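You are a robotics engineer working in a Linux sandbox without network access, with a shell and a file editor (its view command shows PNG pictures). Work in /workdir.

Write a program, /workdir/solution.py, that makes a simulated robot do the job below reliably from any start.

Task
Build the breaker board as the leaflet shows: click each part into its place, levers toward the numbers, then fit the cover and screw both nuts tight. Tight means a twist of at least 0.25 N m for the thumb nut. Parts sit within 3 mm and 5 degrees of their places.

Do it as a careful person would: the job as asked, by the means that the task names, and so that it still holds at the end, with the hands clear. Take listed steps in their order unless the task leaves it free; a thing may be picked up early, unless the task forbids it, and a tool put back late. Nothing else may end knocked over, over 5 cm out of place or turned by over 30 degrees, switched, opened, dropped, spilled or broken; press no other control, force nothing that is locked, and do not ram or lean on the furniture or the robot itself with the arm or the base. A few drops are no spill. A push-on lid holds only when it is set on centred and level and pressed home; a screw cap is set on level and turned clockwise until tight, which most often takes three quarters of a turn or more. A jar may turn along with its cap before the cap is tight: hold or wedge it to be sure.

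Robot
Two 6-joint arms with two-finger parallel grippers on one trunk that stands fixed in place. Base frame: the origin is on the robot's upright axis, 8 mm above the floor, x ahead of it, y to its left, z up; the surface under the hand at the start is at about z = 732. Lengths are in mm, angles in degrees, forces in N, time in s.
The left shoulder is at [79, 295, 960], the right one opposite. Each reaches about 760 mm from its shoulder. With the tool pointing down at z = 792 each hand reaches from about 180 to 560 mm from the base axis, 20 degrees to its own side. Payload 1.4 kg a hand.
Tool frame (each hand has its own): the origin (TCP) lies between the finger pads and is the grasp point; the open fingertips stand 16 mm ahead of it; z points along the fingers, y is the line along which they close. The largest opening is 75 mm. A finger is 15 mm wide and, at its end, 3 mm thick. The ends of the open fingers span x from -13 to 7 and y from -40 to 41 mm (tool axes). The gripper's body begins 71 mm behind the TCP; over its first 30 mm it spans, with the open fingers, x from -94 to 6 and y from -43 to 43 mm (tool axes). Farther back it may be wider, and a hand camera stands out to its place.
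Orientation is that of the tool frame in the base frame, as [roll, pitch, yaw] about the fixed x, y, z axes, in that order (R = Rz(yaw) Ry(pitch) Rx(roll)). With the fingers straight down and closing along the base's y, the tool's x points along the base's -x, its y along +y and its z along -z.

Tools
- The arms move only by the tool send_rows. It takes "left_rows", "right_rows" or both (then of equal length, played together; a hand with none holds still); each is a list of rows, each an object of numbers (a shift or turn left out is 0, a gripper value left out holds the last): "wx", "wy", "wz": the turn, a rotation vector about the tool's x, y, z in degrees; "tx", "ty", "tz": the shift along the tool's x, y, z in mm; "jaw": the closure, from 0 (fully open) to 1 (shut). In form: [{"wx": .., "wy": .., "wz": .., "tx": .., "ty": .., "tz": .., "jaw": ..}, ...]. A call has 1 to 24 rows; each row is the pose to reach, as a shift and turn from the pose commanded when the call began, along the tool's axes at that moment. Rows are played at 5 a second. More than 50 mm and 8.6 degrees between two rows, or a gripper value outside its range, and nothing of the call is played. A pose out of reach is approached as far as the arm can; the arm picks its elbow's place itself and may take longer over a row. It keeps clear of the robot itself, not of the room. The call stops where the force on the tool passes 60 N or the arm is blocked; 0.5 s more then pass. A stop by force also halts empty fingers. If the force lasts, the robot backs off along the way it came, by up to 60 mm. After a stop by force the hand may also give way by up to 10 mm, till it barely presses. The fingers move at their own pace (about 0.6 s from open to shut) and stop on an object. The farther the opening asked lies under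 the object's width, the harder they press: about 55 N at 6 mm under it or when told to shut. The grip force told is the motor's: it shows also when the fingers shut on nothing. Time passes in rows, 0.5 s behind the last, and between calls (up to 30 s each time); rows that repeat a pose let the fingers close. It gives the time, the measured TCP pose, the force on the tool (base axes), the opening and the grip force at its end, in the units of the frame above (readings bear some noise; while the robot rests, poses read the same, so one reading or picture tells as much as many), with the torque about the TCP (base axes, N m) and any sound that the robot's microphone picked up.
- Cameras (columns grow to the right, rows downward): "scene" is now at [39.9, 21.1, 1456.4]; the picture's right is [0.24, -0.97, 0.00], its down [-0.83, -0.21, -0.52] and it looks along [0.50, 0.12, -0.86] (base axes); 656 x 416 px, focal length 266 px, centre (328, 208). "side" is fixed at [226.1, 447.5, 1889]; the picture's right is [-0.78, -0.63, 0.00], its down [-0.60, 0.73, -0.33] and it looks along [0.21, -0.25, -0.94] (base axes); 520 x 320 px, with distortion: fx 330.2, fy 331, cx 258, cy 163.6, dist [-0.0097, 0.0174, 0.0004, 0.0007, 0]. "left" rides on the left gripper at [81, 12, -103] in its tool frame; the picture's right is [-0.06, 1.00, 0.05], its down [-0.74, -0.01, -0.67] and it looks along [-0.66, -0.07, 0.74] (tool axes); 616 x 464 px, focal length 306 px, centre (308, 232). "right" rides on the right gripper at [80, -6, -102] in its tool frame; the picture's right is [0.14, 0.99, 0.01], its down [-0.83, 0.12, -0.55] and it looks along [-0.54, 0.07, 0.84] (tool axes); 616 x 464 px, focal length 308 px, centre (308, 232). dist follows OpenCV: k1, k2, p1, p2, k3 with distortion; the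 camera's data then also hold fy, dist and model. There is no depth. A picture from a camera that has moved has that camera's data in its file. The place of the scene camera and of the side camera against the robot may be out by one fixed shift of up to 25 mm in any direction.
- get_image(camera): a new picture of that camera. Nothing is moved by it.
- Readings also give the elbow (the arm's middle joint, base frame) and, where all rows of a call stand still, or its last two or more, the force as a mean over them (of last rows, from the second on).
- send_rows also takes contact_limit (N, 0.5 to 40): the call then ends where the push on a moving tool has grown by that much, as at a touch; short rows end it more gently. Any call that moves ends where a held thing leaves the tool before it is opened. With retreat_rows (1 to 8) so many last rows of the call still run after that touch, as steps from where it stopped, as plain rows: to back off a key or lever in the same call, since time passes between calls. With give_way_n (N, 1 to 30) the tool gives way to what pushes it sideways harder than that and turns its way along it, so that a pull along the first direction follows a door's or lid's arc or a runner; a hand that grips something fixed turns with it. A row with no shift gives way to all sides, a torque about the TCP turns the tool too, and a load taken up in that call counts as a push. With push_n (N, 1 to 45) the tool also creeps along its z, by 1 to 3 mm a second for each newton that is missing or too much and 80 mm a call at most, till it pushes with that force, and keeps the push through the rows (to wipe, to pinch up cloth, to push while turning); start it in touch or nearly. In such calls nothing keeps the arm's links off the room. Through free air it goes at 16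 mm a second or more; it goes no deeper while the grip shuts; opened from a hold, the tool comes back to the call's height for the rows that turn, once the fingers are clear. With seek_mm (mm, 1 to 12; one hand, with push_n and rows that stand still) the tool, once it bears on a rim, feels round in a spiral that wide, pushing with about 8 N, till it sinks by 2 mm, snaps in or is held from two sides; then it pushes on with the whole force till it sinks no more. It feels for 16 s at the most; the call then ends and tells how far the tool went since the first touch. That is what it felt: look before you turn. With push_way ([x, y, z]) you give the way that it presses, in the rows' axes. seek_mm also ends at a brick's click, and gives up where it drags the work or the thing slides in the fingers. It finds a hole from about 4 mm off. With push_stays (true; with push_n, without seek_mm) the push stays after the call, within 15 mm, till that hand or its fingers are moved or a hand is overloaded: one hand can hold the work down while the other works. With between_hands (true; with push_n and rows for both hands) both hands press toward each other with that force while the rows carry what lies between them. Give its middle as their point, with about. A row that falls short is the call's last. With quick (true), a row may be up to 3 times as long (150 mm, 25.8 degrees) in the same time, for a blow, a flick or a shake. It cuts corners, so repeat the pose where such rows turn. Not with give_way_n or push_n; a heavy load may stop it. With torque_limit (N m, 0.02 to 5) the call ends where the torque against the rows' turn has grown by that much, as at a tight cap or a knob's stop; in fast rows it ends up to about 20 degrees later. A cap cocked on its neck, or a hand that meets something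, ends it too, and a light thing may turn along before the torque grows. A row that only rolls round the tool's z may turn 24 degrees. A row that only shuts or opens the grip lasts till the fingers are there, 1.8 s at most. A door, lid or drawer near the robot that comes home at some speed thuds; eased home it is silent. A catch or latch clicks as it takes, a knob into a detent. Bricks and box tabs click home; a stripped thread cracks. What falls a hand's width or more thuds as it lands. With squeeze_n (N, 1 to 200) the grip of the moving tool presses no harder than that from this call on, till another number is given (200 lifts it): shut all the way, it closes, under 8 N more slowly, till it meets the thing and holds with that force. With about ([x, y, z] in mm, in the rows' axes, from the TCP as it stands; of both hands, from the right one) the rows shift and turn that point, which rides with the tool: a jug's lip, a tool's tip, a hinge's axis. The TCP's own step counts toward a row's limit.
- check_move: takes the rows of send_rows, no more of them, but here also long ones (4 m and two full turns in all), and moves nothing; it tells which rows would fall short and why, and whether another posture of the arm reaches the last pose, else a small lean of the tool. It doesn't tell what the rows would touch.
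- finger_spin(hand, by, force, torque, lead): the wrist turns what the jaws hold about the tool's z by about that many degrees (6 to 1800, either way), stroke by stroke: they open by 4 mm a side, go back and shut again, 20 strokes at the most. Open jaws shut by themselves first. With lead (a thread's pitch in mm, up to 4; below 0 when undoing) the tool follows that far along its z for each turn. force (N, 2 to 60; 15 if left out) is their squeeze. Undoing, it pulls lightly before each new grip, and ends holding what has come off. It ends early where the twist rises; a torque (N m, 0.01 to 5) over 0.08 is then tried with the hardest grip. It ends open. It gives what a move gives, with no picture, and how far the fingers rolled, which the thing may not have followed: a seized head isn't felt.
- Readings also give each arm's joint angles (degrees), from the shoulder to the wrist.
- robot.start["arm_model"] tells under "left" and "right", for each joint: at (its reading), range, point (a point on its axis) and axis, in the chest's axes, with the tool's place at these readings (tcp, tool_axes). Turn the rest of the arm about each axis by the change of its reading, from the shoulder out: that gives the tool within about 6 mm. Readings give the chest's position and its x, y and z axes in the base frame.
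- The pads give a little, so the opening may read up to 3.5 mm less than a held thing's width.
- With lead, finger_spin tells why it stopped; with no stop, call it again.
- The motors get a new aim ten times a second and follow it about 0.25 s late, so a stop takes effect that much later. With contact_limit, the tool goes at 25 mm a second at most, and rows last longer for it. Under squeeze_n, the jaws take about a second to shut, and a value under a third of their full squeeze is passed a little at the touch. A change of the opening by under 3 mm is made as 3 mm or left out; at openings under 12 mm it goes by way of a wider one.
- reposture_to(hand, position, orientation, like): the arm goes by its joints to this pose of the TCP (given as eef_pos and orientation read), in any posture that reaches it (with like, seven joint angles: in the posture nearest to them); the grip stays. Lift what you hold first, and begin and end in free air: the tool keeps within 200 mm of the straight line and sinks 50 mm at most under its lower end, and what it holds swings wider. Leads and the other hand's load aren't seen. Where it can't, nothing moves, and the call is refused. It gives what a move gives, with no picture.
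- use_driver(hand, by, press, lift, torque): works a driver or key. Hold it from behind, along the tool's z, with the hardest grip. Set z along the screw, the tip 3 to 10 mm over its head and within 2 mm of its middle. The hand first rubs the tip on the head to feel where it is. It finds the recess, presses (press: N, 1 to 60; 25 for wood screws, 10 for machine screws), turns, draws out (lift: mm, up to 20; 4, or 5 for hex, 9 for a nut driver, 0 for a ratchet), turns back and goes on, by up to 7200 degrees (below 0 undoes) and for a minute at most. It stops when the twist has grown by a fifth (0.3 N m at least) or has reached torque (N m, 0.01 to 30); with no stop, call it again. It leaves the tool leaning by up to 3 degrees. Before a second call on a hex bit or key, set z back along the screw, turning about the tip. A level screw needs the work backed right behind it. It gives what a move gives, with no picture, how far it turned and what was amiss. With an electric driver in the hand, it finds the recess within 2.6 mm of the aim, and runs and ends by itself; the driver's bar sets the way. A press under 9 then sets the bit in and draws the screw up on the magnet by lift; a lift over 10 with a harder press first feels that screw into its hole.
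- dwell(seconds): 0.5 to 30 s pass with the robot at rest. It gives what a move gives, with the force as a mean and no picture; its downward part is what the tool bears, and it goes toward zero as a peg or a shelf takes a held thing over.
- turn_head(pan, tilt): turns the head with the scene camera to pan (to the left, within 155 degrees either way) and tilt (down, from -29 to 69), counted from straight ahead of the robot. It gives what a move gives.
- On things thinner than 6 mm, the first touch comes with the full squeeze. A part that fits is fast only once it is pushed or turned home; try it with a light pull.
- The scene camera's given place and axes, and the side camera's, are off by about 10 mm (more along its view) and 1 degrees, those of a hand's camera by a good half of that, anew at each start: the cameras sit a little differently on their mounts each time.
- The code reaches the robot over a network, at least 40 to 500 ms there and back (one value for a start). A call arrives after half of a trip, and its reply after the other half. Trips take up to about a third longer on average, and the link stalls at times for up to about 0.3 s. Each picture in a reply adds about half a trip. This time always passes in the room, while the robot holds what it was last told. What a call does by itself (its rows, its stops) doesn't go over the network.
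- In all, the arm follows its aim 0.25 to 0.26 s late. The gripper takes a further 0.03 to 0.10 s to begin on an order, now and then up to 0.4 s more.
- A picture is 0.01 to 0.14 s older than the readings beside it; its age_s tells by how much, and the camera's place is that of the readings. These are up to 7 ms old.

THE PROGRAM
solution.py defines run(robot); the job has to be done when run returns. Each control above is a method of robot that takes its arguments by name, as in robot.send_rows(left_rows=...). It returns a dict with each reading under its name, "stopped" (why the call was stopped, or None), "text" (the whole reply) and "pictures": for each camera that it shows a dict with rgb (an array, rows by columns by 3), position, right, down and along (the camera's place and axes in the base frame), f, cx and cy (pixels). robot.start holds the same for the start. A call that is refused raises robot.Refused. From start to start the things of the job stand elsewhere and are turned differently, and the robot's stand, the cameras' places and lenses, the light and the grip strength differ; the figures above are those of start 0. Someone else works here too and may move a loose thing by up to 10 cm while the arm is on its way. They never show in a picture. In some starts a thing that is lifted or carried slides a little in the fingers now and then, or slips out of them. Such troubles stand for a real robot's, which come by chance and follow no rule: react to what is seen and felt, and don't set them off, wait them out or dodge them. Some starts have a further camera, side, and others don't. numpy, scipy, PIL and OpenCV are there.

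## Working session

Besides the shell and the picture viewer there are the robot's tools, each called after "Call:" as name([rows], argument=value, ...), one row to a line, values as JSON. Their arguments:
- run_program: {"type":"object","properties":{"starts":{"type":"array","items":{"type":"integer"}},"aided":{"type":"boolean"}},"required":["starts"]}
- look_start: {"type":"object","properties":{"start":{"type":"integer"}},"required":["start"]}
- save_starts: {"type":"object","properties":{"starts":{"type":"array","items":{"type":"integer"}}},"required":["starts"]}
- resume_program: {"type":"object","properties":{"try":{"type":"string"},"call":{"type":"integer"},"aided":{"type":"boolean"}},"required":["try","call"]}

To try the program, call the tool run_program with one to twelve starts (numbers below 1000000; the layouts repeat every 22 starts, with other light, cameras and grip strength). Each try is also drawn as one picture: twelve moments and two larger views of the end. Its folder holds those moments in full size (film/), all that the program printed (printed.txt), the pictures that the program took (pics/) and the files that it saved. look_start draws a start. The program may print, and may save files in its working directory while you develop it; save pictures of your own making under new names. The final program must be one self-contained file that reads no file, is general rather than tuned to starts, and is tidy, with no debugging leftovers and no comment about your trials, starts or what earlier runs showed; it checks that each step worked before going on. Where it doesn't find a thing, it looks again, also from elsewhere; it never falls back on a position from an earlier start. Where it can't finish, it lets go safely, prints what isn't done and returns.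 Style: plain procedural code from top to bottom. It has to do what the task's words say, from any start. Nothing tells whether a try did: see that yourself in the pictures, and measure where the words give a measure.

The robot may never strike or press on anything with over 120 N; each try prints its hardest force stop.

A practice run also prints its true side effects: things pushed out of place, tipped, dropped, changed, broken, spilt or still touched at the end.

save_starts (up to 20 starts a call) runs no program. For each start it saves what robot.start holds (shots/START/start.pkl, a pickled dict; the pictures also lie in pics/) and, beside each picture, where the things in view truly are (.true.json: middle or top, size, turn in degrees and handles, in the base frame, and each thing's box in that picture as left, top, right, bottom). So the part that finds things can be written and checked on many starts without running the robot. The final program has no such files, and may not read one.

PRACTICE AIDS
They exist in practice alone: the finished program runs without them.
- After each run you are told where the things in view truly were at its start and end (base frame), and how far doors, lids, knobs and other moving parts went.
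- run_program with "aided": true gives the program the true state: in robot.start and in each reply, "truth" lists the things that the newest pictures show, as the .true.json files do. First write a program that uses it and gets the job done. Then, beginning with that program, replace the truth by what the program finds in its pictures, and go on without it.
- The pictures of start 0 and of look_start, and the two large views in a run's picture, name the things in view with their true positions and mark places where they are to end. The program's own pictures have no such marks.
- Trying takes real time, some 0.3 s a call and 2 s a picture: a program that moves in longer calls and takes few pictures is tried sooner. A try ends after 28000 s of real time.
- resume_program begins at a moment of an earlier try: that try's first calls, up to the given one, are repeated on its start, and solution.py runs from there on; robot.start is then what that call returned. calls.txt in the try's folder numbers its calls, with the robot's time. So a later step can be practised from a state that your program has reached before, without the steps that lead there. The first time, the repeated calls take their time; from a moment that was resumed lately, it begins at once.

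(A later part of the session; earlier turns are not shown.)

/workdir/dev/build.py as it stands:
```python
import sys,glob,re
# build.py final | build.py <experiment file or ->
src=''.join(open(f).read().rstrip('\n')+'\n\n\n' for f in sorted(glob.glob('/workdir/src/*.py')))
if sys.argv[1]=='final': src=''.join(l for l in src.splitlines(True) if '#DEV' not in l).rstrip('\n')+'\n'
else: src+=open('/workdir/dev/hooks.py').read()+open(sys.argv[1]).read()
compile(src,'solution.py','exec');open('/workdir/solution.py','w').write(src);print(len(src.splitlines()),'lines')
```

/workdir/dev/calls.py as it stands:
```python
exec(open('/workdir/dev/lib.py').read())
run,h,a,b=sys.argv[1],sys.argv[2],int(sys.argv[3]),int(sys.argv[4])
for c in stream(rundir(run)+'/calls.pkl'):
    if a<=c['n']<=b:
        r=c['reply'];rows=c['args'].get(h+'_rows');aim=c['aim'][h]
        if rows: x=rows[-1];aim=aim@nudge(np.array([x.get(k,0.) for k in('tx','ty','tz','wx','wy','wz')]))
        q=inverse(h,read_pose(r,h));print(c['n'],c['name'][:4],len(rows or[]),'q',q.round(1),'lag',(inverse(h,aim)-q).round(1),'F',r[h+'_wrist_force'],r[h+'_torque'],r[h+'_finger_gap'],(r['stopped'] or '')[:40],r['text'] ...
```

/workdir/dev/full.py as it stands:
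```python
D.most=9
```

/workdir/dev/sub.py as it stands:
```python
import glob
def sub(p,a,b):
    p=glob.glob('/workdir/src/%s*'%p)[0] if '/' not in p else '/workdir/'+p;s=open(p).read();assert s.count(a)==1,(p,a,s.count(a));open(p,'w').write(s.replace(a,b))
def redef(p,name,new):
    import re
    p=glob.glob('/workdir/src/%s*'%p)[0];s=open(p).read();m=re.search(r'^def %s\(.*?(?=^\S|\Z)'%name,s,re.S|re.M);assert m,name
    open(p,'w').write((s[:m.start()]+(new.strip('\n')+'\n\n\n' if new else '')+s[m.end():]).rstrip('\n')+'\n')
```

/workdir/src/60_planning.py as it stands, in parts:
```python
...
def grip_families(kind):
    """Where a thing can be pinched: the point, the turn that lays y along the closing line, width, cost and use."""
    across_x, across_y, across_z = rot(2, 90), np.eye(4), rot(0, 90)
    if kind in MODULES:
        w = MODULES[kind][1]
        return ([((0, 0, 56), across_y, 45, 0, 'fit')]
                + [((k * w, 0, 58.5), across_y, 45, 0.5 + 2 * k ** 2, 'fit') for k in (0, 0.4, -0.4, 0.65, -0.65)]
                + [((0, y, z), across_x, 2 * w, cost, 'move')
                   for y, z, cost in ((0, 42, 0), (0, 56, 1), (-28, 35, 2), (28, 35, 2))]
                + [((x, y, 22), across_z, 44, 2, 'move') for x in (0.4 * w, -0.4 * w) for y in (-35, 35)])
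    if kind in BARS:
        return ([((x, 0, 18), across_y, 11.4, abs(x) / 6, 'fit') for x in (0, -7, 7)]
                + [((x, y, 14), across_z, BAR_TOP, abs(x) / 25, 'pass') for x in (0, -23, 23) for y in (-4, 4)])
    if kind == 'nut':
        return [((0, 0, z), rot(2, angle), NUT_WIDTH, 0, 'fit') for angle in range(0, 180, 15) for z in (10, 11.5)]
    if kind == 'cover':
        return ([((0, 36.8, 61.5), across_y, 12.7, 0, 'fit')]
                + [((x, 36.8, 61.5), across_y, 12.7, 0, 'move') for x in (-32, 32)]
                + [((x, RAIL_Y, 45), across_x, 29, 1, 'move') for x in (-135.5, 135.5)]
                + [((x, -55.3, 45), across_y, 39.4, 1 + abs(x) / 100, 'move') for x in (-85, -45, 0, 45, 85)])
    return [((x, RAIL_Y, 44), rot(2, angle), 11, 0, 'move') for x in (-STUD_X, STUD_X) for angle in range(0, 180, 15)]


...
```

```bash
cd /workdir && python3 - <<'E'
exec(open('/workdir/dev/sub.py').read())
sub('60',"((x, 0, 18), across_y, 11.4","((x, 0, 19.3), across_y, 11.4")
E
cat dev/pl2.sh; time bash dev/pl2.sh 1 2>&1 | cut -c1-150 | tail -26; python3 dev/build.py dev/full.py
```

```text
(python3 dev/plan2.py v/a.png $1 66 67 68 69 70 71 72 73 74 75 76 & python3 dev/plan2.py v/b.png $1 77 78 79 80 103 82 83 84 85 86 87; wait) 2>&1 | sort -V | cut -c1-330
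python3 -c "
import cv2,numpy as np;cv2.imwrite('v/a.png',np.vstack([cv2.imread('v/a.png'),cv2.imread('v/b.png')]))"
L0: cov>l53:21 [cover room 59 leaf 59] 34 25s
L1: cov>l0:18 [cover room 25 leaf 41] 35 27s
L2: cov>l53:35 [cover room 7 leaf 17] cov>l38:20 [cover room 21 leaf 98] cov!l8:10 35 26s
L3: cov>l15:15 [cover room 77 leaf 150] 34 26s
L4: cov>l30:21 [cover room 50 leaf 132] cov!l15:10 34 24s
L5: cov>l53:26 [cover room 62 leaf 74] 31 22s
L6: cov>l53:28 [cover room 9 leaf 94] cov!r23:10 34 23s
L7: cov>l52:27 [cover room 44 leaf 73] cov!l0:12 36 22s
L8: cov>l45:20 [cover room 36 leaf 36] cov!l15:11 34 26s
L9: cov>l67:33 [cover room 48 leaf 66] 34 24s
L10: cov>l52:21 [cover room 18 leaf 49] 32 28s
L11: cov>l45:25 [cover room 55 leaf 94] cov!l23:13 33 22s
L12:  33 28s
L13: cov>l37:20 [cover room 14 leaf 63] 33 25s
L14: cov>l37:19 [cover room 41 leaf 41] 32 23s
L15: cov~l60:10 cov>l45:19 [cover room 31 leaf 108] 34 26s
L16: cov>l53:25 [cover room 31 leaf 39] cov!l23:11 34 26s
L17: cov>l23:17 [cover room 73 leaf 231] 31 27s
L18: cov>l53:27 [cover room 35 leaf 169] cov!l30:10 32 21s
L19: cov>l53:22 [cover room 55 leaf 55] 32 21s
L20: cov>l45:33 [cover room 35 leaf 35] cov!l30:12 33 27s
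L21: cov>l53:31 [cover room 10 leaf 52] cov>l38:19 [cover room 44 leaf 126] 34 27s
2498 lines
real	4m50.366s
user	9m31.483s
sys	0m2.292s
```

Call:
run_program(starts=[9873,304182,312869,241332,242220,419314,454418,288967])

```text
start 9873: the program ran to its end; ended at 2146 s after 1406 calls; force stops 0; side effects: none; picture: runs/042_start9873/film.png
truly, at the start (base frame, mm): breaker board back plate middle [548.0, 10.0, 768.0], turned -100.0 degrees; breaker board cover middle [533.0, 500.0, 767.0], turned 180.0 degrees; main switch middle [396.0, -171.0, 752.0], turned 29.0 degrees; earth leakage unit middle [380.0, 361.0, 752.0], turned 116.0 degrees; surge arrester middle [522.0, 198.0, 769.0], turned -99.0 degrees; stove circuit breaker middle [495.0, 282.0, 769.0], turned -75.0 degrees; geyser circuit breaker middle [421.0, -342.0, 769.0], turned 30.0 degrees; plug circuit breaker middle [569.0, -298.0, 769.0], turned 106.0 degrees; plug circuit breaker middle [516.0, -237.0, 769.0], turned -94.0 degrees; light circuit breaker middle [333.0, -378.0, 769.0], turned -103.0 degrees; light circuit breaker middle [588.0, -403.0, 769.0], turned -75.0 degrees; blanking module middle [619.0, 207.0, 743.0], turned -58.0 degrees; neutral bar middle [331.0, 206.0, 740.0], turned -164.0 degrees; earth bar middle [507.0, -469.0, 740.0], turned 140.0 degrees; thumb nut middle [358.0, -39.0, 742.0], turned 136.0 degrees; thumb nut middle [686.0, 18.0, 742.0], turned -78.0 degrees
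truly, at the end (base frame, mm): breaker board back plate middle [361.0, -2.0, 768.0], turned -85.0 degrees; breaker board cover middle [361.0, -3.0, 772.0], turned -85.0 degrees; main switch middle [341.0, 90.0, 776.0], turned -85.0 degrees; earth leakage unit middle [344.0, 53.0, 776.0], turned -85.0 degrees; surge arrester middle [347.0, 25.0, 776.0], turned -85.0 degrees; stove circuit breaker middle [349.0, 6.0, 776.0], turned -85.0 degrees; geyser circuit breaker middle [350.0, -13.0, 776.0], turned -85.0 degrees; plug circuit breaker middle [354.0, -50.0, 776.0], turned -85.0 degrees; plug circuit breaker middle [352.0, -31.0, 776.0], turned -85.0 degrees; light circuit breaker middle [356.0, -69.0, 776.0], turned -85.0 degrees; light circuit breaker middle [357.0, -88.0, 776.0], turned -85.0 degrees; blanking module middle [359.0, -106.0, 772.0], turned -85.0 degrees; earth bar middle [413.0, -54.0, 753.0], turned 95.0 degrees; thumb nut middle [361.0, -131.0, 794.0], turned -101.0 degrees; thumb nut middle [338.0, 124.0, 794.0], turned -45.0 degrees
The board is built.

start 304182: the program ran to its end; ended at 2153 s after 1328 calls; force stops 0; side effects: none; picture: runs/042_start304182/film.png
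truly, at the start (base frame, mm): breaker board back plate middle [591.0, -31.0, 769.0], turned 82.0 degrees; breaker board cover middle [701.0, 321.0, 767.0], turned -98.0 degrees; main switch middle [450.0, 315.0, 752.0], turned -53.0 degrees; earth leakage unit middle [354.0, -299.0, 752.0], turned -80.0 degrees; surge arrester middle [381.0, -473.0, 770.0], turned -99.0 degrees; stove circuit breaker middle [479.0, -358.0, 770.0], turned 65.0 degrees; geyser circuit breaker middle [653.0, -311.0, 770.0], turned -121.0 degrees; plug circuit breaker middle [643.0, -246.0, 770.0], turned 73.0 degrees; plug circuit breaker middle [505.0, -443.0, 770.0], turned 77.0 degrees; light circuit breaker middle [566.0, 321.0, 770.0], turned -126.0 degrees; light circuit breaker middle [503.0, 221.0, 770.0], turned 82.0 degrees; blanking module middle [497.0, 521.0, 742.0], turned -53.0 degrees; neutral bar middle [348.0, -94.0, 739.0], turned 168.0 degrees; earth bar middle [738.0, -383.0, 739.0], turned -120.0 degrees; thumb nut middle [417.0, 180.0, 741.0], turned -3.0 degrees; thumb nut middle [481.0, -212.0, 741.0], turned -35.0 degrees
truly, at the end (base frame, mm): breaker board back plate middle [381.0, -30.0, 769.0], turned 89.0 degrees; breaker board cover middle [381.0, -30.0, 773.0], turned 89.0 degrees; main switch middle [391.0, -131.0, 778.0], turned 89.0 degrees; earth leakage unit middle [392.0, -91.0, 778.0], turned 89.0 degrees; surge arrester middle [392.0, -60.0, 778.0], turned 89.0 degrees; stove circuit breaker middle [393.0, -40.0, 778.0], turned 89.0 degrees; geyser circuit breaker middle [393.0, -20.0, 778.0], turned 89.0 degrees; plug circuit breaker middle [394.0, 20.0, 778.0], turned 89.0 degrees; plug circuit breaker middle [393.0, 0.0, 778.0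], turned 89.0 degrees; light circuit breaker middle [394.0, 60.0, 778.0], turned 89.0 degrees; light circuit breaker middle [394.0, 40.0, 778.0], turned 89.0 degrees; blanking module middle [395.0, 80.0, 773.0], turned 89.0 degrees; neutral bar middle [330.0, -89.0, 753.0], turned 89.0 degrees; earth bar middle [332.0, 31.0, 753.0], turned -92.0 degrees; thumb nut middle [395.0, 107.0, 797.0], turned -75.0 degrees; thumb nut middle [391.0, -167.0, 797.0], turned 168.0 degrees
The board is built.

start 312869: the program ran to its end; ended at 3678 s after 1716 calls; force stops 0; side effects: none; picture: runs/042_start312869/film.png
truly, at the start (base frame, mm): breaker board back plate middle [512.0, -3.0, 776.0], turned -82.0 degrees; breaker board cover middle [664.0, 334.0, 775.0], turned 155.0 degrees; main switch middle [348.0, 333.0, 761.0], turned -29.0 degrees; earth leakage unit middle [369.0, -245.0, 761.0], turned 75.0 degrees; surge arrester middle [535.0, -294.0, 777.0], turned -119.0 degrees; stove circuit breaker middle [545.0, 170.0, 777.0], turned -90.0 degrees; geyser circuit breaker middle [253.0, -412.0, 777.0], turned -82.0 degrees; plug circuit breaker middle [493.0, -447.0, 777.0], turned -77.0 degrees; plug circuit breaker middle [560.0, -255.0, 777.0], turned 80.0 degrees; light circuit breaker middle [513.0, 247.0, 777.0], turned 77.0 degrees; light circuit breaker middle [562.0, -368.0, 777.0], turned -85.0 degrees; blanking module middle [341.0, 57.0, 751.0], turned 18.0 degrees; neutral bar middle [339.0, -33.0, 749.0], turned 9.0 degrees; earth bar middle [219.0, -17.0, 749.0], turned 83.0 degrees; thumb nut middle [449.0, -514.0, 750.0], turned 116.0 degrees; thumb nut middle [611.0, 187.0, 750.0], turned -104.0 degrees
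truly, at the end (base frame, mm): breaker board back plate middle [333.0, 6.0, 776.0], turned -98.0 degrees; breaker board cover middle [333.0, 6.0, 780.0], turned -98.0 degrees; main switch middle [335.0, 99.0, 784.0], turned -98.0 degrees; earth leakage unit middle [330.0, 62.0, 784.0], turned -99.0 degrees; surge arrester middle [326.0, 35.0, 784.0], turned -98.0 degrees; stove circuit breaker middle [323.0, 16.0, 784.0], turned -98.0 degrees; geyser circuit breaker middle [321.0, -2.0, 784.0], turned -99.0 degrees; plug circuit breaker middle [315.0, -39.0, 784.0], turned -99.0 degrees; plug circuit breaker middle [318.0, -20.0, 784.0], turned -99.0 degrees; light circuit breaker middle [310.0, -75.0, 784.0], turned -99.0 degrees; light circuit breaker middle [313.0, -57.0, 784.0], turned -99.0 degrees; blanking module middle [307.0, -93.0, 780.0], turned -99.0 degrees; neutral bar middle [387.0, 54.0, 762.0], turned -98.0 degrees; earth bar middle [371.0, -56.0, 762.0], turned 82.0 degrees; thumb nut middle [304.0, -117.0, 802.0], turned -127.0 degrees; thumb nut middle [421.0, 47.0, 750.0], turned -164.0 degrees
Giving up: no hand can get at the nut.
Not done: nut.

start 241332: the program ran to its end; ended at 1946 s after 1270 calls; force stops 0; side effects: none; picture: runs/042_start241332/film.png
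truly, at the start (base frame, mm): breaker board back plate middle [525.0, 42.0, 778.0], turned -80.0 degrees; breaker board cover middle [579.0, 375.0, 777.0], turned -88.0 degrees; main switch middle [378.0, 542.0, 763.0], turned 23.0 degrees; earth leakage unit middle [314.0, -514.0, 763.0], turned -162.0 degrees; surge arrester middle [500.0, -207.0, 779.0], turned 63.0 degrees; stove circuit breaker middle [354.0, 147.0, 779.0], turned -113.0 degrees; geyser circuit breaker middle [450.0, -289.0, 779.0], turned -94.0 degrees; plug circuit breaker middle [598.0, -275.0, 779.0], turned -124.0 degrees; plug circuit breaker middle [392.0, -329.0, 779.0], turned -111.0 degrees; light circuit breaker middle [441.0, 314.0, 779.0], turned 84.0 degrees; light circuit breaker middle [557.0, -453.0, 779.0], turned -51.0 degrees; blanking module middle [316.0, 304.0, 754.0], turned -112.0 degrees; neutral bar middle [259.0, -286.0, 751.0], turned -78.0 degrees; earth bar middle [381.0, -153.0, 751.0], turned -167.0 degrees; thumb nut middle [311.0, -193.0, 752.0], turned -148.0 degrees; thumb nut middle [361.0, 27.0, 752.0], turned -136.0 degrees
truly, at the end (base frame, mm): breaker board back plate middle [336.0, -4.0, 778.0], turned -81.0 degrees; breaker board cover middle [336.0, -3.0, 783.0], turned -82.0 degrees; main switch middle [311.0, 86.0, 786.0], turned -81.0 degrees; earth leakage unit middle [316.0, 49.0, 786.0], turned -81.0 degrees; surge arrester middle [320.0, 21.0, 786.0], turned -82.0 degrees; stove circuit breaker middle [323.0, 3.0, 786.0], turned -81.0 degrees; geyser circuit breaker middle [326.0, -15.0, 786.0], turned -82.0 degrees; plug circuit breaker middle [331.0, -52.0, 786.0], turned -82.0 degrees; plug circuit breaker middle [329.0, -34.0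, 786.0], turned -81.0 degrees; light circuit breaker middle [334.0, -70.0, 786.0], turned -81.0 degrees; light circuit breaker middle [337.0, -89.0, 786.0], turned -81.0 degrees; blanking module middle [340.0, -107.0, 782.0], turned 99.0 degrees; neutral bar middle [373.0, 58.0, 764.0], turned 98.0 degrees; earth bar middle [390.0, -53.0, 764.0], turned 99.0 degrees; thumb nut middle [343.0, -131.0, 804.0], turned 2.0 degrees; thumb nut middle [306.0, 119.0, 804.0], turned -137.0 degrees
The board is built.

start 242220: the program ran to its end; ended at 1873 s after 1254 calls; force stops 0; side effects: none; picture: runs/042_start242220/film.png
truly, at the start (base frame, mm): breaker board back plate middle [649.0, 168.0, 768.0], turned -113.0 degrees; breaker board cover middle [671.0, 523.0, 767.0], turned -78.0 degrees; main switch middle [309.0, 524.0, 751.0], turned 109.0 degrees; earth leakage unit middle [390.0, -365.0, 751.0], turned -120.0 degrees; surge arrester middle [449.0, 469.0, 769.0], turned 78.0 degrees; stove circuit breaker middle [519.0, -126.0, 769.0], turned -123.0 degrees; geyser circuit breaker middle [685.0, -30.0, 769.0], turned -68.0 degrees; plug circuit breaker middle [475.0, -285.0, 769.0], turned -104.0 degrees; plug circuit breaker middle [493.0, -18.0, 769.0], turned 44.0 degrees; light circuit breaker middle [512.0, 393.0, 769.0], turned -76.0 degrees; light circuit breaker middle [733.0, -229.0, 769.0], turned -55.0 degrees; blanking module middle [375.0, 337.0, 741.0], turned 19.0 degrees; neutral bar middle [518.0, 300.0, 738.0], turned -141.0 degrees; earth bar middle [513.0, -216.0, 738.0], turned 7.0 degrees; thumb nut middle [748.0, -64.0, 739.0], turned -169.0 degrees; thumb nut middle [465.0, 230.0, 739.0], turned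 -37.0 degrees
truly, at the end (base frame, mm): breaker board back plate middle [374.0, 15.0, 768.0], turned -87.0 degrees; breaker board cover middle [374.0, 15.0, 773.0], turned -87.0 degrees; main switch middle [356.0, 116.0, 777.0], turned -87.0 degrees; earth leakage unit middle [358.0, 75.0, 777.0], turned -87.0 degrees; surge arrester middle [360.0, 44.0, 777.0], turned -87.0 degrees; stove circuit breaker middle [361.0, 24.0, 777.0], turned -87.0 degrees; geyser circuit breaker middle [362.0, 4.0, 777.0], turned -87.0 degrees; plug circuit breaker middle [363.0, -17.0, 777.0], turned -87.0 degrees; plug circuit breaker middle [364.0, -37.0, 777.0], turned -87.0 degrees; light circuit breaker middle [365.0, -58.0, 777.0], turned -87.0 degrees; light circuit breaker middle [366.0, -78.0, 777.0], turned -87.0 degrees; blanking module middle [368.0, -99.0, 772.0], turned -87.0 degrees; neutral bar middle [422.0, 78.0, 752.0], turned 93.0 degrees; earth bar middle [428.0, -44.0, 752.0], turned 93.0 degrees; thumb nut middle [369.0, -125.0, 797.0], turned -119.0 degrees; thumb nut middle [354.0, 153.0, 797.0], turned -132.0 degrees
The board is built.

start 419314: the program ran to its end; ended at 2328 s after 1460 calls; force stops 0; side effects: none; picture: runs/042_start419314/film.png
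truly, at the start (base frame, mm): breaker board back plate middle [598.0, 75.0, 776.0], turned -79.0 degrees; breaker board cover middle [718.0, 394.0, 775.0], turned -110.0 degrees; main switch middle [347.0, -267.0, 760.0], turned -130.0 degrees; earth leakage unit middle [417.0, 558.0, 760.0], turned 168.0 degrees; surge arrester middle [483.0, -210.0, 777.0], turned 83.0 degrees; stove circuit breaker middle [428.0, 218.0, 777.0], turned -72.0 degrees; geyser circuit breaker middle [478.0, -170.0, 777.0], turned -89.0 degrees; plug circuit breaker middle [468.0, -285.0, 777.0], turned -82.0 degrees; plug circuit breaker middle [653.0, -236.0, 777.0], turned -75.0 degrees; light circuit breaker middle [506.0, -115.0, 777.0], turned -90.0 degrees; light circuit breaker middle [492.0, 453.0, 777.0], turned 80.0 degrees; blanking module middle [400.0, 335.0, 750.0], turned -33.0 degrees; neutral bar middle [390.0, -19.0, 747.0], turned 151.0 degrees; earth bar middle [444.0, 158.0, 747.0], turned -147.0 degrees; thumb nut middle [328.0, -137.0, 749.0], turned 79.0 degrees; thumb nut middle [445.0, 45.0, 749.0], turned 67.0 degrees
truly, at the end (base frame, mm): breaker board back plate middle [379.0, 10.0, 776.0], turned -88.0 degrees; breaker board cover middle [379.0, 10.0, 781.0], turned -88.0 degrees; main switch middle [363.0, 108.0, 785.0], turned -88.0 degrees; earth leakage unit middle [364.0, 69.0, 785.0], turned -88.0 degrees; surge arrester middle [366.0, 39.0, 785.0], turned -88.0 degrees; stove circuit breaker middle [367.0, 20.0, 785.0], turned -88.0 degrees; geyser circuit breaker middle [367.0, 0.0, 785.0], turned -88.0 degrees; plug circuit breaker middle [368.0, -20.0, 785.0], turned -87.0 degrees; plug circuit breaker middle [369.0, -40.0, 785.0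], turned -88.0 degrees; light circuit breaker middle [370.0, -59.0, 785.0], turned -87.0 degrees; light circuit breaker middle [371.0, -79.0, 785.0], turned -88.0 degrees; blanking module middle [372.0, -99.0, 780.0], turned 92.0 degrees; neutral bar middle [425.0, 71.0, 761.0], turned 92.0 degrees; earth bar middle [431.0, -47.0, 761.0], turned 93.0 degrees; thumb nut middle [373.0, -124.0, 804.0], turned 108.0 degrees; thumb nut middle [361.0, 144.0, 804.0], turned 162.0 degrees
The board is built.

start 454418: the program ran to its end; ended at 2052 s after 1191 calls; force stops 0; side effects: none; picture: runs/042_start454418/film.png
truly, at the start (base frame, mm): breaker board back plate middle [523.0, -26.0, 783.0], turned -93.0 degrees; breaker board cover middle [577.0, 348.0, 781.0], turned -83.0 degrees; main switch middle [296.0, 295.0, 767.0], turned -150.0 degrees; earth leakage unit middle [744.0, -253.0, 767.0], turned 94.0 degrees; surge arrester middle [346.0, -299.0, 784.0], turned -69.0 degrees; stove circuit breaker middle [421.0, 360.0, 784.0], turned 69.0 degrees; geyser circuit breaker middle [374.0, 238.0, 784.0], turned 97.0 degrees; plug circuit breaker middle [553.0, -257.0, 784.0], turned -104.0 degrees; plug circuit breaker middle [445.0, -327.0, 784.0], turned -100.0 degrees; light circuit breaker middle [687.0, -337.0, 784.0], turned 104.0 degrees; light circuit breaker middle [520.0, -207.0, 784.0], turned 76.0 degrees; blanking module middle [294.0, 396.0, 758.0], turned -101.0 degrees; neutral bar middle [309.0, 158.0, 755.0], turned -9.0 degrees; earth bar middle [341.0, -95.0, 755.0], turned -4.0 degrees; thumb nut middle [375.0, -177.0, 756.0], turned -17.0 degrees; thumb nut middle [421.0, 6.0, 756.0], turned 31.0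 degrees
truly, at the end (base frame, mm): breaker board back plate middle [380.0, 5.0, 783.0], turned -97.0 degrees; breaker board cover middle [577.0, 348.0, 781.0], turned -83.0 degrees; main switch middle [379.0, 100.0, 791.0], turned -97.0 degrees; earth leakage unit middle [375.0, 62.0, 791.0], turned -97.0 degrees; surge arrester middle [372.0, 34.0, 791.0], turned -97.0 degrees; stove circuit breaker middle [369.0, 15.0, 791.0], turned -97.0 degrees; geyser circuit breaker middle [367.0, -4.0, 791.0], turned -97.0 degrees; plug circuit breaker middle [356.0, -281.0, 758.0], turned 62.0 degrees; plug circuit breaker middle [365.0, -22.0, 791.0], turned -97.0 degrees; light circuit breaker middle [357.0, -263.0, 799.0], turned 152.0 degrees; light circuit breaker middle [360.0, -60.0, 791.0], turned -97.0 degrees; blanking module middle [294.0, 396.0, 758.0], turned -101.0 degrees; neutral bar middle [433.0, 55.0, 768.0], turned 83.0 degrees; earth bar middle [420.0, -57.0, 768.0], turned 83.0 degrees; thumb nut middle [375.0, -177.0, 756.0], turned -17.0 degrees; thumb nut middle [433.0, -254.0, 756.0], turned 64.0 degrees
Giving up: min() iterable argument is empty.
Not done: plug breaker, light breaker, blanking module, cover, nut, nut.

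start 288967: the program ran to its end; ended at 2088 s after 1267 calls; force stops 0; side effects: none; picture: runs/042_start288967/film.png
truly, at the start (base frame, mm): breaker board back plate middle [525.0, 39.0, 777.0], turned -99.0 degrees; breaker board cover middle [665.0, 446.0, 776.0], turned 109.0 degrees; main switch middle [410.0, 453.0, 760.0], turned -61.0 degrees; earth leakage unit middle [375.0, -350.0, 760.0], turned 52.0 degrees; surge arrester middle [553.0, 222.0, 778.0], turned 82.0 degrees; stove circuit breaker middle [505.0, 286.0, 778.0], turned 85.0 degrees; geyser circuit breaker middle [649.0, -312.0, 778.0], turned 94.0 degrees; plug circuit breaker middle [521.0, -438.0, 778.0], turned 59.0 degrees; plug circuit breaker middle [466.0, -214.0, 778.0], turned -112.0 degrees; light circuit breaker middle [475.0, -294.0, 778.0], turned -47.0 degrees; light circuit breaker middle [577.0, -189.0, 778.0], turned -89.0 degrees; blanking module middle [322.0, 145.0, 750.0], turned 50.0 degrees; neutral bar middle [345.0, 56.0, 747.0], turned 178.0 degrees; earth bar middle [367.0, -26.0, 747.0], turned 127.0 degrees; thumb nut middle [665.0, -16.0, 748.0], turned 1.0 degrees; thumb nut middle [300.0, 244.0, 748.0], turned -168.0 degrees
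truly, at the end (base frame, mm): breaker board back plate middle [358.0, 20.0, 777.0], turned -87.0 degrees; breaker board cover middle [357.0, 20.0, 782.0], turned -88.0 degrees; main switch middle [341.0, 122.0, 786.0], turned -87.0 degrees; earth leakage unit middle [343.0, 81.0, 786.0], turned -87.0 degrees; surge arrester middle [344.0, 51.0, 786.0], turned -87.0 degrees; stove circuit breaker middle [345.0, 30.0, 786.0], turned -88.0 degrees; geyser circuit breaker middle [346.0, 10.0, 786.0], turned -87.0 degrees; plug circuit breaker middle [348.0, -31.0, 786.0], turned -87.0 degrees; plug circuit breaker middle [347.0, -11.0, 786.0], turned -88.0 degrees; light circuit breaker middle [349.0, -52.0, 786.0], turned -87.0 degrees; light circuit breaker middle [350.0, -73.0, 786.0], turned -88.0 degrees; blanking module middle [350.0, -93.0, 781.0], turned 93.0 degrees; neutral bar middle [406.0, 84.0, 761.0], turned 92.0 degrees; earth bar middle [412.0, -39.0, 761.0], turned 93.0 degrees; thumb nut middle [352.0, -120.0, 806.0], turned -178.0 degrees; thumb nut middle [339.0, 159.0, 806.0], turned -41.0 degrees
The board is built.
```

```bash
cd /workdir; python3 dev/sm.py 042_start312869 | cut -c1-260 | tail -50
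```

```text
== 042_start312869 3656/4602 <<can't find the geyser breaker, the light breaker, the light breaker @64>> earb~r30:6@191 earl!r15:2@471 a. ok <<the board isn't where it was @505>> ligb>l45:30@805 <<the light breaker isn't where it was @807>> <<can't find the li
```

```bash
cd /workdir && grep -n "PLAN\|SETBACK\|FOUND\|CUT\|SEATED\|MISSING" runs/042_start454418/log.txt | tail -50 | cut -c1-220
```

```text
714:[532 909/1107]   SEATED earth bar left [-0.06 -0.05  0.77 -0.34  0.17 -0.02] True [-0.5   0.   -0.87 10.68 -0.13 25.66]
718:[536 915/1115] PLAN maiw>l0:31 q[  16   11   53   24    0 -102] at[305 290] to[336 256]
745:[560 960/1159] PLAN maiw>l45:15 q[ 21  12  65  -3 -42  67] at[320 286] to[324 284]
769:[585 1005/1208] PLAN maiw!l7:1 q[  0  11  42  36   7 -97] at[327 283] toFalse
816:[618 1060/1267]   SEATED main switch left [-0.13 -0.04  0.57 -0.1   0.52  0.01] True [ 0.14  0.02 -0.99 -1.55 -0.11 63.71]
820:[622 1065/1274] PLAN plur>r30:12 q[ 5 41  1 18 -9 17] at[ 554 -268] to[ 328 -224]
849:[649 1114/1319] PLAN earl>r45:39 q[  1  70 -39  14   1  -1] at[ 746 -267] to[597 -15]
880:[677 1163/1363] PLAN earl>l45:16 q[-26  49   0  -4 -11  11] at[567  11] to[352 304]
911:[704 1212/1408] PLAN earl!l15:1 q[  1  17  34  39  14 -95] at[354 309] toFalse
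972:[745 1278/1479]   SEATED earth leakage unit left [0.37 0.63 1.09 0.26 0.22 0.01] True [ 0.25  0.02 -0.97 -2.38 -0.15 63.84]
976:[749 1283/1485] PLAN sura!r7:10 q[   1   15   37   39    7 -108] at[ 346 -307] toFalse
993:[765 1316/1508] CUT right joints allow a turn about the tool's z of: [240.0, 0.0] | stopped in row 6 (right hand): the held thing left the tool; the commanded pose is now the measured one
994:[767 1318/1510] SETBACK a move was cut short 
1003:[777 1334/1521] FOUND []
1005:[777 1334/1522] PLAN sura>r30:22 q[-26  55  -4  62  18  35] at[ 368 -346] to[312 300]
1036:[805 1387/1565] PLAN sura!l15:3 q[  0   7  47  31  14 -78] at[307 300] toFalse
1075:[838 1447/1628]   SEATED surge arrester left [-0.26  0.81  1.11 -0.05  0.21  0.27] True [ 0.25  0.02 -0.97  1.27 -0.17 63.93]
1079:[842 1452/1634] PLAN stob!l15:3 q[  8  30  15  36  12 -58] at[433 352] toFalse
1115:[870 1507/1691]   SEATED stove breaker left [-0.2   0.31  1.28  0.01  0.19  0.23] True [ 0.24  0.   -0.97  1.21 -0.   62.21]
1119:[874 1512/1697] PLAN gey !l15:5 q[ -11   24   24   45   14 -108] at[383 230] toFalse
1168:[911 1577/1762]   SEATED geyser breaker left [ 0.16  0.43  1.94  0.08 -0.15  0.25] True [ 0.27  0.01 -0.96  1.75 -0.07 63.54]
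1172:[915 1582/1768] PLAN plur!r22:3 q[-10  33   9  46  22 -89] at[ 445 -337] toFalse
1210:[946 1639/1827]   SEATED plug breaker right [-0.57  0.9   1.78  0.23 -0.01 -0.04] True [-0.39 -0.01 -0.92  9.3   0.22 60.56]
1214:[950 1644/1834] PLAN plur!r15:3 q[ 15   9  46  19   2 -10] at[ 326 -223] toFalse
1251:[978 1691/1885]   SEATED plug breaker right [-1.17  1.43  1.92  0.34 -0.03 -0.1 ] True [-0.24  0.   -0.97  6.96  0.07 63.83]
1255:[982 1696/1892] PLAN ligb!r7:12 q[  2  46 -10  51   7 107] at[ 522 -217] toFalse
1297:[1017 1760/1966] SETBACK the light breaker didn't click 
1306:[1034 1788/2000] FOUND []
1308:[1034 1788/2000] PLAN ligb!r15:3 q[  2   8  46  20   5 -20] at[ 334 -287] toFalse
1343:[1062 1835/2052]   SEATED light breaker right [-0.1   1.19  1.37  0.19 -0.15 -0.  ] True [-0.23 -0.01 -0.97  6.85  0.14 62.88]
1346:[1066 1841/2058] MISSING? plug breaker
1349:[1068 1845/2061] SETBACK the plug breaker isn't in its place 
1385:[1082 1869/2080] FOUND []
1387:[1082 1869/2080] PLAN ligb>r52:15 q[ -8  59 -16  -3  16 -13] at[ 688 -351] to[ 348 -280]
1418:[1109 1917/2130] SETBACK the light breaker isn't where it was 
1430:[1119 1932/2140] FOUND []
1432:[1119 1932/2141] PLAN ligb!r22:6 q[ 33  22  23  29  16 -47] at[361 -78] toFalse
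1442:[1128 1949/2153] SETBACK the fingers didn't get the light breaker 
1484:[1142 1980/2188] FOUND []
1486:[1142 1980/2188] SETBACK min() iterable argument is empty Traceback (most recent call last):
1494:[1150 1996/2197] FOUND []
1496:[1150 1996/2197] SETBACK min() iterable argument is empty Traceback (most recent call last):
1504:[1158 2007/2202] FOUND []
1506:[1158 2007/2202] SETBACK min() iterable argument is empty Traceback (most recent call last):
1514:[1166 2017/2209] FOUND []
1516:[1166 2017/2209] SETBACK min() iterable argument is empty Traceback (most recent call last):
1524:[1174 2027/2215] FOUND []
1526:[1174 2027/2215] SETBACK min() iterable argument is empty Traceback (most recent call last):
1534:[1182 2038/2220] FOUND []
1536:[1182 2038/2220] SETBACK min() iterable argument is empty Traceback (most recent call last):
```

```bash
cd /workdir && sed -n '1214,1350p' runs/042_start454418/log.txt | grep -v 'settle\|stepped' | cut -c1-170; python3 dev/calls.py 042_start454418 right 972 982 | cut -c1-220;  python3 dev/calls.py 042_start454418 right 1004 1020 | cut -c1-220
```

```text
[950 1644/1834] PLAN plur!r15:3 q[ 15   9  46  19   2 -10] at[ 326 -223] toFalse
[952 1649/1838]     fit 264 plate OK m0.88 n342 s0.6 [ 0.4 -0.7 -1.2 -0.   0.1  0. ]
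[952 1649/1838]     fit 264 plug breaker OK m0.91 n190 s0.8 [-0.   0.4  0.2 -0.1 -0.2  0.2]
[954 1652/1840]     fit 265 plate OK m0.88 n261 s0.7 [ 0.5 -0.  -1.   0.  -0.  -0. ]
[954 1652/1840]     fit 265 plug breaker OK m0.88 n192 s0.3 [ 0.1  0.1  0.1 -0.1 -0.1  0.1]
[956 1654/1842]     fit 266 plug breaker OK m0.87 n188 s1.9 [-1.1 -0.2  0.7 -0.1 -0.1  0.2]
[959 1660/1846]   round plug breaker [-1.54  0.69 -0.41 -0.04  1.24 -0.18]
[960 1662/1847]   pinch plug breaker 42.62434229365784 41.6
[962 1664/1850]     fit 267 plug breaker OK m0.85 n161 s0.1 [-0.  -0.1  0.1 -0.  -0.5  0.3]
[962 1664/1850]   held [ 0.63  0.06  0.49 -0.11 -0.8  -0.26]
[964 1669/1855]     fit 268 plug breaker OK m0.86 n162 s0.1 [-0.  -0.1 -0.1 -0.1 -0.  -0.2]
[964 1669/1855]     fit 268 plate OK m0.88 n211 s0.7 [-0.8 -0.3 -0.7 -0.   0.2  0.3]
[966 1673/1860]     fit 269 plug breaker OK m0.90 n162 s0.1 [-0.1  0.1  0.   0.   0.2 -0.1]
[966 1673/1860]     fit 269 plate OK m0.85 n275 s0.7 [-0.1 -1.2  0.2 -0.2  0.   0.2]
[968 1675/1863]     fit 270 plug breaker OK m0.90 n162 s0.1 [ 0.   0.   0.1  0.   0.1 -0.1]
[968 1675/1863]     fit 270 plate OK m0.85 n282 s0.5 [ 0.   0.3  0.4  0.   0.1 -0. ]
[970 1677/1866]     fit 271 plug breaker OK m0.91 n162 s0.0 [-0.   0.  -0.   0.   0.1 -0. ]
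[970 1677/1866]     fit 271 plate OK m0.82 n282 s2.6 [-0.4  0.4  0.8  0.   0.1 -0.1]
[970 1677/1866]   ABOVE [0. 0.] [-0.67  1.17 13.44  0.27  5.4  -0.08] [-0.37  0.32]
[973 1681/1872]     fit 272 plug breaker OK m0.84 n138 s0.3 [-0.4 -0.   0.  -0.   0.4 -0.1]
[973 1681/1872]     fit 272 plate OK m0.86 n283 s1.9 [ 0.6 -0.4 -1.  -0.1 -0.   0.1]
[973 1681/1872]   DOWN plug breaker right 2.5 [-0.71  0.11  1.87 -0.11  4.88 -0.04]
[975 1686/1877]   press 15 [-3.4 -1.6 11.8] False
[976 1688/1880]   press 24 [-4.8 -3.6 17.7] False
[977 1690/1883]   press 32 [-2.5 -1.2 26.1] True
[978 1691/1885]   SEATED plug breaker right [-1.17  1.43  1.92  0.34 -0.03 -0.1 ] True [-0.24  0.   -0.97  6.96  0.07 63.83]
[982 1696/1891]     fit 273 plate OK m0.79 n291 s1.4 [-0.8  0.9  1.1  0.2  0.3  0.1]
[982 1696/1891]   BOARD ['mai 0.83/123', 'ear 0.82/144', 'sur 0.75/93', 'gey 0.79/93', 'plu 0.77/94', 'plu 0.86/176', 'sto 0.78/93', 'neu 0.62/59', 'ear 0.66/133']
[982 1696/1891] CHECKPOINT ('light breaker', 70)
[982 1696/1892] PLAN ligb!r7:12 q[  2  46 -10  51   7 107] at[ 522 -217] toFalse
[985 1706/1899]     fit 274 plate OK m0.73 n29 s0.7 [-1.9  0.1 -0.4  0.1  0.2 -0.1]
[985 1706/1899]     fit 274 light breaker OK m0.94 n171 s0.5 [ 0.2 -0.2 -0.8  0.1  0.1 -0. ]
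[987 1708/1901]     fit 275 plate OK m0.74 n23 s0.3 [ 0.6 -0.3 -0.2 -0.  -0.1  0. ]
[987 1708/1901]     fit 275 light breaker OK m0.92 n165 s0.7 [-0.4  0.3 -0.2  0.2  0.1  0.1]
[989 1711/1904]     fit 276 light breaker OK m0.92 n156 s0.8 [ 0.8  0.1 -0.2  0.1 -0.1 -0. ]
[991 1715/1906]   round light breaker [ 0.61  0.97 -2.    0.17 -0.23 -0.14]
[992 1717/1908]   pinch light breaker 42.573936422737724 41.6
[994 1720/1911]     fit 277 light breaker OK m0.92 n132 s0.2 [ 0.5 -0.3  0.8 -0.2 -0.2 -0.3]
[994 1720/1911]   held [-0.33  0.04  1.57 -0.27  0.44  0.21]
[997 1728/1921]     fit 278 light breaker OK m0.93 n133 s0.4 [ 0.2 -0.   0.5 -0.   0.2  0.2]
[997 1728/1921]     fit 278 plate OK m0.75 n302 s0.2 [ 0.2 -0.2  0.5 -0.   0.1  0.1]
[999 1732/1925]     fit 279 light breaker OK m0.96 n133 s0.2 [ 0.2  0.   0.3  0.  -0.  -0. ]
[999 1732/1926]     fit 279 plate OK m0.86 n224 s0.2 [-0.  -0.6 -0.2 -0.1 -0.1  0.1]
[1002 1736/1930]     fit 280 light breaker OK m0.96 n133 s0.1 [ 0.1 -0.   0.2 -0.   0.   0. ]
[1002 1736/1930]     fit 280 plate OK m0.86 n218 s1.5 [-0.5  0.3  1.   0.1  0.1 -0. ]
[1004 1738/1933]     fit 281 light breaker OK m0.95 n133 s0.1 [ 0.1 -0.   0.2 -0.   0.   0. ]
[1004 1738/1933]     fit 281 plate OK m0.85 n225 s0.5 [ 0.4 -0.  -0.2  0.  -0.   0.1]
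[1004 1738/1933]   ABOVE [0. 0.] [-1.55  1.24 13.96  0.18  5.63  0.  ] [-0.41  0.3 ]
[1007 1742/1939]     fit 282 light breaker OK m0.88 n120 s0.3 [ 0.1 -0.   0.3 -0.   0.1  0.2]
[1007 1742/1939]     fit 282 plate OK m0.83 n223 s0.2 [-0.2  0.2 -0.4 -0.  -0.   0. ]
[1007 1742/1939]   DOWN light breaker right 2.5 [-0.14  0.2   2.78  0.04  4.98  0.26]
[1009 1746/1945]   press 15 [-4.4 -3.5  9.6] False
[1010 1748/1948]   press 24 [-5.9 -5.7 19.3] False
[1011 1750/1951]   press 32 [-3.1 -1.9 25.9] False
[1012 1752/1954]   press 39 [-3.4 -2.  32.2] False
[1013 1754/1957]   press 46 [-4.4 -2.7 37.4] False
[1014 1756/1960]   press 52 [-1.1 -0.6 44.7] False
[1017 1760/1966]     fit 283 light breaker OK m0.94 n133 s1.2 [-0.8 -0.   0.2 -0.   0.8  0. ]
[1017 1760/1966]     fit 283 plate OK m0.81 n234 s1.8 [-0.1 -0.7  1.7 -0.1  0.2 -0. ]
[1017 1760/1966] SETBACK the light breaker didn't click 
[1025 1774/1986]     fit 284 light breaker OK m0.98 n133 s0.2 [-0.2  0.1 -0.2  0.1  0.2 -0. ]
[1027 1777/1990]     fit 285 plate OK m0.88 n238 s0.6 [ 1.2 -0.9 -1.3 -0.  -0.2  0. ]
[1027 1777/1990]     fit 285 light breaker OK m0.99 n133 s0.1 [-0.   0.  -0.1  0.  -0.  -0. ]
[1033 1786/1999]     fit 286 plate OK m0.90 n206 s0.3 [-0.7 -0.   0.3  0.  -0.1  0. ]
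[1033 1786/1999]     fit 286 light breaker OK m0.95 n167 s0.4 [ 0.5  1.2  0.5  0.1 -0.1 -1.1]
[1034 1788/2000] FOUND []
[1034 1788/2000] CHECKPOINT ('light breaker', 70)
[1034 1788/2000] PLAN ligb!r15:3 q[  2   8  46  20   5 -20] at[ 334 -287] toFalse
[1036 1792/2003]     fit 287 plate OK m0.85 n307 s0.8 [ 1.1  0.2 -1.8  0.1 -0.1 -0. ]
[1036 1792/2003]     fit 287 light breaker OK m0.97 n171 s0.2 [ 0.2 -0.3 -0.  -0.1 -0.  -0. ]
[1038 1794/2005]     fit 288 plate OK m0.87 n265 s0.1 [-0.1 -0.4  0.   0.   0.1  0.1]
[1038 1794/2005]     fit 288 light breaker OK m0.99 n168 s0.2 [ 0.1 -0.2 -0.1 -0.1 -0.  -0.1]
[1040 1797/2007]     fit 289 light breaker OK m0.96 n165 s0.5 [-0.4  0.6  0.3  0.   0.1  0. ]
[1044 1804/2011]   round light breaker [-1.55  1.15 -0.29 -0.45  1.3  -0.14]
[1045 1806/2012]   pinch light breaker 42.573936422737724 41.6
[1047 1808/2016]     fit 290 light breaker OK m0.95 n138 s0.4 [-0.9  0.5  0.7  0.6  0.  -0.2]
[1047 1808/2016]   held [ 0.57  0.15 -0.14  0.59 -1.38  0.02]
[1049 1813/2022]     fit 291 light breaker OK m0.98 n138 s0.2 [-0.   0.   0.1  0.   0.   0.2]
[1049 1813/2022]     fit 291 plate OK m0.85 n235 s0.8 [ 0.4  1.1 -0.9  0.  -0.3 -0.2]
[1051 1817/2026]     fit 292 light breaker OK m0.98 n138 s0.1 [ 0.1  0.   0.1  0.  -0.1  0.1]
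[1051 1817/2026]     fit 292 plate OK m0.89 n243 s2.2 [-0.5 -2.2  0.3 -0.3  0.2  0.2]
[1053 1819/2029]     fit 293 light breaker OK m0.98 n138 s0.0 [0. 0. 0. 0. 0. 0.]
[1053 1819/2029]     fit 293 plate OK m0.87 n258 s1.9 [0.6 1.  0.3 0.1 0.1 0. ]
[1053 1819/2029]   ABOVE [0. 0.] [-1.25  1.35 13.19 -0.21  5.13 -0.13] [-0.37  0.36]
[1056 1823/2035]     fit 294 light breaker OK m0.92 n125 s0.2 [-0.2 -0.   0.1 -0.   0.2  0.2]
[1056 1823/2035]     fit 294 plate OK m0.87 n254 s0.2 [-0.1  0.3  0.4  0.1 -0.  -0. ]
[1056 1823/2035]   DOWN light breaker right 2.5 [-0.54  0.32  2.67 -0.02  5.21  0.06]
[1058 1828/2041]   press 15 [-3.5 -1.5 12.6] False
[1059 1829/2044]   press 24 [-4.8 -3.3 18.2] False
[1060 1831/2046]   press 32 [-3.8 -1.9 25.9] False
[1061 1833/2049]   press 39 [-4.6 -2.5 31.5] True
[1062 1835/2052]   SEATED light breaker right [-0.1   1.19  1.37  0.19 -0.15 -0.  ] True [-0.23 -0.01 -0.97  6.85  0.14 62.88]
[1066 1841/2057]     fit 295 plate OK m0.78 n322 s0.6 [-0.4  0.8  0.7  0.2  0.1 -0. ]
[1066 1841/2058]   BOARD ['mai 0.82/122', 'ear 0.80/137', 'sur 0.73/93', 'gey 0.77/92', 'plu 0.82/93', 'plu 0.21/89', 'sto 0.77/92', 'neu 0.46/43', 'ear 0.66/133', 'lig 0
[1066 1841/2058] MISSING? plug breaker
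[1068 1845/2061]     fit 296 plate OK m0.86 n324 s0.3 [-0.  -0.5  0.1 -0.   0.2 -0. ]
[1068 1845/2061]   BOARD ['mai 0.73/40', 'ear 0.86/64', 'sur 0.81/57', 'gey 0.74/110', 'plu 0.79/112', 'plu 0.28/124', 'sto 0.71/91', 'neu 0.65/129', 'ear 0.68/128', 'lig
[1068 1845/2061] SETBACK the plug breaker isn't in its place 
[1078 1859/2070]     fit 297 light breaker OK m0.92 n160 s0.3 [ 0.6  0.6  0.5  0.1  0.  -0. ]
972 send 4 q [ 37.1  29.4  14.9  33.3  15.9 -44. ] lag [ 0.4  2.1  1.7 -1.4 -1.7  0.1] F [1.6, -0.7, 7.4] [0.0, 0.15, 0.01] 41.6  
974 send 5 q [ 39.3  32.4   9.5  38.7  11.8 -42.4] lag [ 0.4  3.  -0.3  1.  -1.3  0.6] F [-6.2, -4.9, 7.1] [0.13, -0.05, 0.11] 41.6  
975 send 5 q [ 39.2  32.5   9.5  38.6  11.8 -42.5] lag [ 0.1  3.2  0.8  0.1 -0.4 -0.1] F [-3.4, -1.6, 11.8] [0.12, -0.11, 0.04] 41.6  
976 send 5 q [ 39.2  32.6   9.5  38.7  11.8 -42.5] lag [ 0.2  5.5  2.3  0.6 -0.9 -0.1] F [-4.8, -3.6, 17.7] [0.15, -0.13, 0.01] 41.6  
977 send 5 q [ 39.3  33.2   9.4  38.9  11.6 -42.5] lag [ 0.1  7.2  3.8  1.  -1.3 -0.3] F [-2.5, -1.2, 26.1] [0.01, -0.18, 0.05] 41.6  : snap
978 send 4 q [ 39.2  32.6   9.2  38.8  12.  -42.4] lag [ 0.2 -0.2 -0.1 -0.6 -0.1 -0.1] F [1.2, 1.4, 1.8] [-0.26, -0.18, -0.06] 41.6  
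979 send 3 q [ 39.2  32.6   9.2  38.8  12.  -42.4] lag [ 0.2 -0.1 -0.4 -0.4 -0.2 -0.1] F [1.0, 1.1, 2.0] [-0.26, -0.16, -0.09] 41.6  
980 send 1 q [ 39.3  32.5   9.3  38.7  12.  -42.4] lag [ 0.1  0.  -0.5 -0.3 -0.1 -0. ] F [1.0, 0.2, -0.7] [-0.03, 0.08, 0.01] 62.5  
981 send 6 q [ 39.2  28.4   3.3  48.7  12.  -42.5] lag [ 0.2 -1.9 -1.2  1.4 -0.1  0. ] F [1.2, 0.6, -4.6] [0.06, -0.07, 0.0] 62.5  
1005 send 5 q [ 41.7  39.8  -2.3  55.4   1.3 -41.1] lag [ 0.2  1.6 -0.3  0.  -0.1 -0.1] F [-4.0, -4.2, 1.1] [-0.04, 0.03, 0.02] 41.6  
1006 send 3 q [ 41.9  39.8  -1.7  54.2   0.8 -41.1] lag [ 0.5  0.9  1.4 -2.6 -0.8  0.9] F [2.9, 0.9, 4.8] [-0.02, 0.19, 0.06] 41.6  
1008 send 5 q [ 43.6  44.3  -8.4  60.3  -2.1 -39.1] lag [ 0.6  3.1 -0.7 -0.8 -0.5  0.9] F [-6.9, -7.9, 6.8] [0.47, -0.13, 0.12] 41.6  
1009 send 5 q [ 43.5  44.3  -8.3  60.2  -1.9 -39.2] lag [ 0.2  3.3  0.4 -2.5  0.9 -0.1] F [-4.4, -3.5, 9.6] [0.31, -0.14, 0.03] 41.6  
1010 send 5 q [ 43.5  44.7  -8.6  60.3  -1.8 -39.1] lag [ 0.2  5.3  1.9 -5.5  2.2 -0.2] F [-5.9, -5.7, 19.3] [0.39, -0.38, 0.05] 41.6  
1011 send 5 q [ 43.5  44.8  -8.5  60.1  -1.8 -39.1] lag [ 0.2  7.3  2.8 -7.9  3.5 -0.2] F [-3.1, -1.9, 25.9] [0.37, -0.22, -0.02] 41.6  
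1012 send 5 q [ 43.5  45.5  -8.6  60.2  -1.7 -39.1] lag [  0.2   8.4   3.8 -10.2   4.5  -0.3] F [-3.4, -2.0, 32.2] [0.43, -0.2, 0.01] 41.6  
1013 send 5 q [ 43.4  45.6  -8.1  60.   -1.6 -39.2] lag [  0.3  10.2   4.3 -12.3   5.5  -0.3] F [-4.4, -2.7, 37.4] [0.37, -0.4, 0.08] 41.6  
1014 send 5 q [ 43.5  45.6  -8.1  59.9  -1.6 -39.1] lag [  0.1  11.8   5.  -14.1   6.5  -0.4] F [-1.1, -0.6, 44.7] [0.45, -0.25, 0.07] 41.6  
1015 send 5 q [ 43.5  44.2  -8.5  60.7  -2.2 -39.2] lag [ 0.2  0.1 -0.2 -0.8  0.2 -0. ] F [-2.2, -1.9, -0.6] [-0.12, 0.03, -0.03] 41.6  : pop
1016 send 5 q [ 43.5  44.   -9.5  62.1  -2.2 -39.2] lag [ 0.2 -2.3 -1.3  1.2  0.1 -0. ] F [0.1, -1.1, -5.4] [0.09, -0.08, -0.01] 41.6  
1018 send 0 q [ 43.5  44.   -9.5  62.1  -2.2 -39.2] lag [ 0.2 -2.3 -1.3  1.2  0.1 -0. ] F [-0.8, -1.6, -5.8] [0.03, -0.11, 0.02] 41.6  
1019 send 0 q [ 43.5  44.   -9.5  62.1  -2.2 -39.2] lag [ 0.2 -2.3 -1.3  1.2  0.1 -0. ] F [-0.8, -1.1, -4.4] [0.05, -0.07, 0.01] 41.6  
1020 send 0 q [ 43.5  44.   -9.5  62.1  -2.2 -39.2] lag [ 0.2 -2.3 -1.3  1.2  0.1 -0. ] F [-0.1, -0.3, -4.9] [0.05, -0.07, 0.01] 41.6  
```

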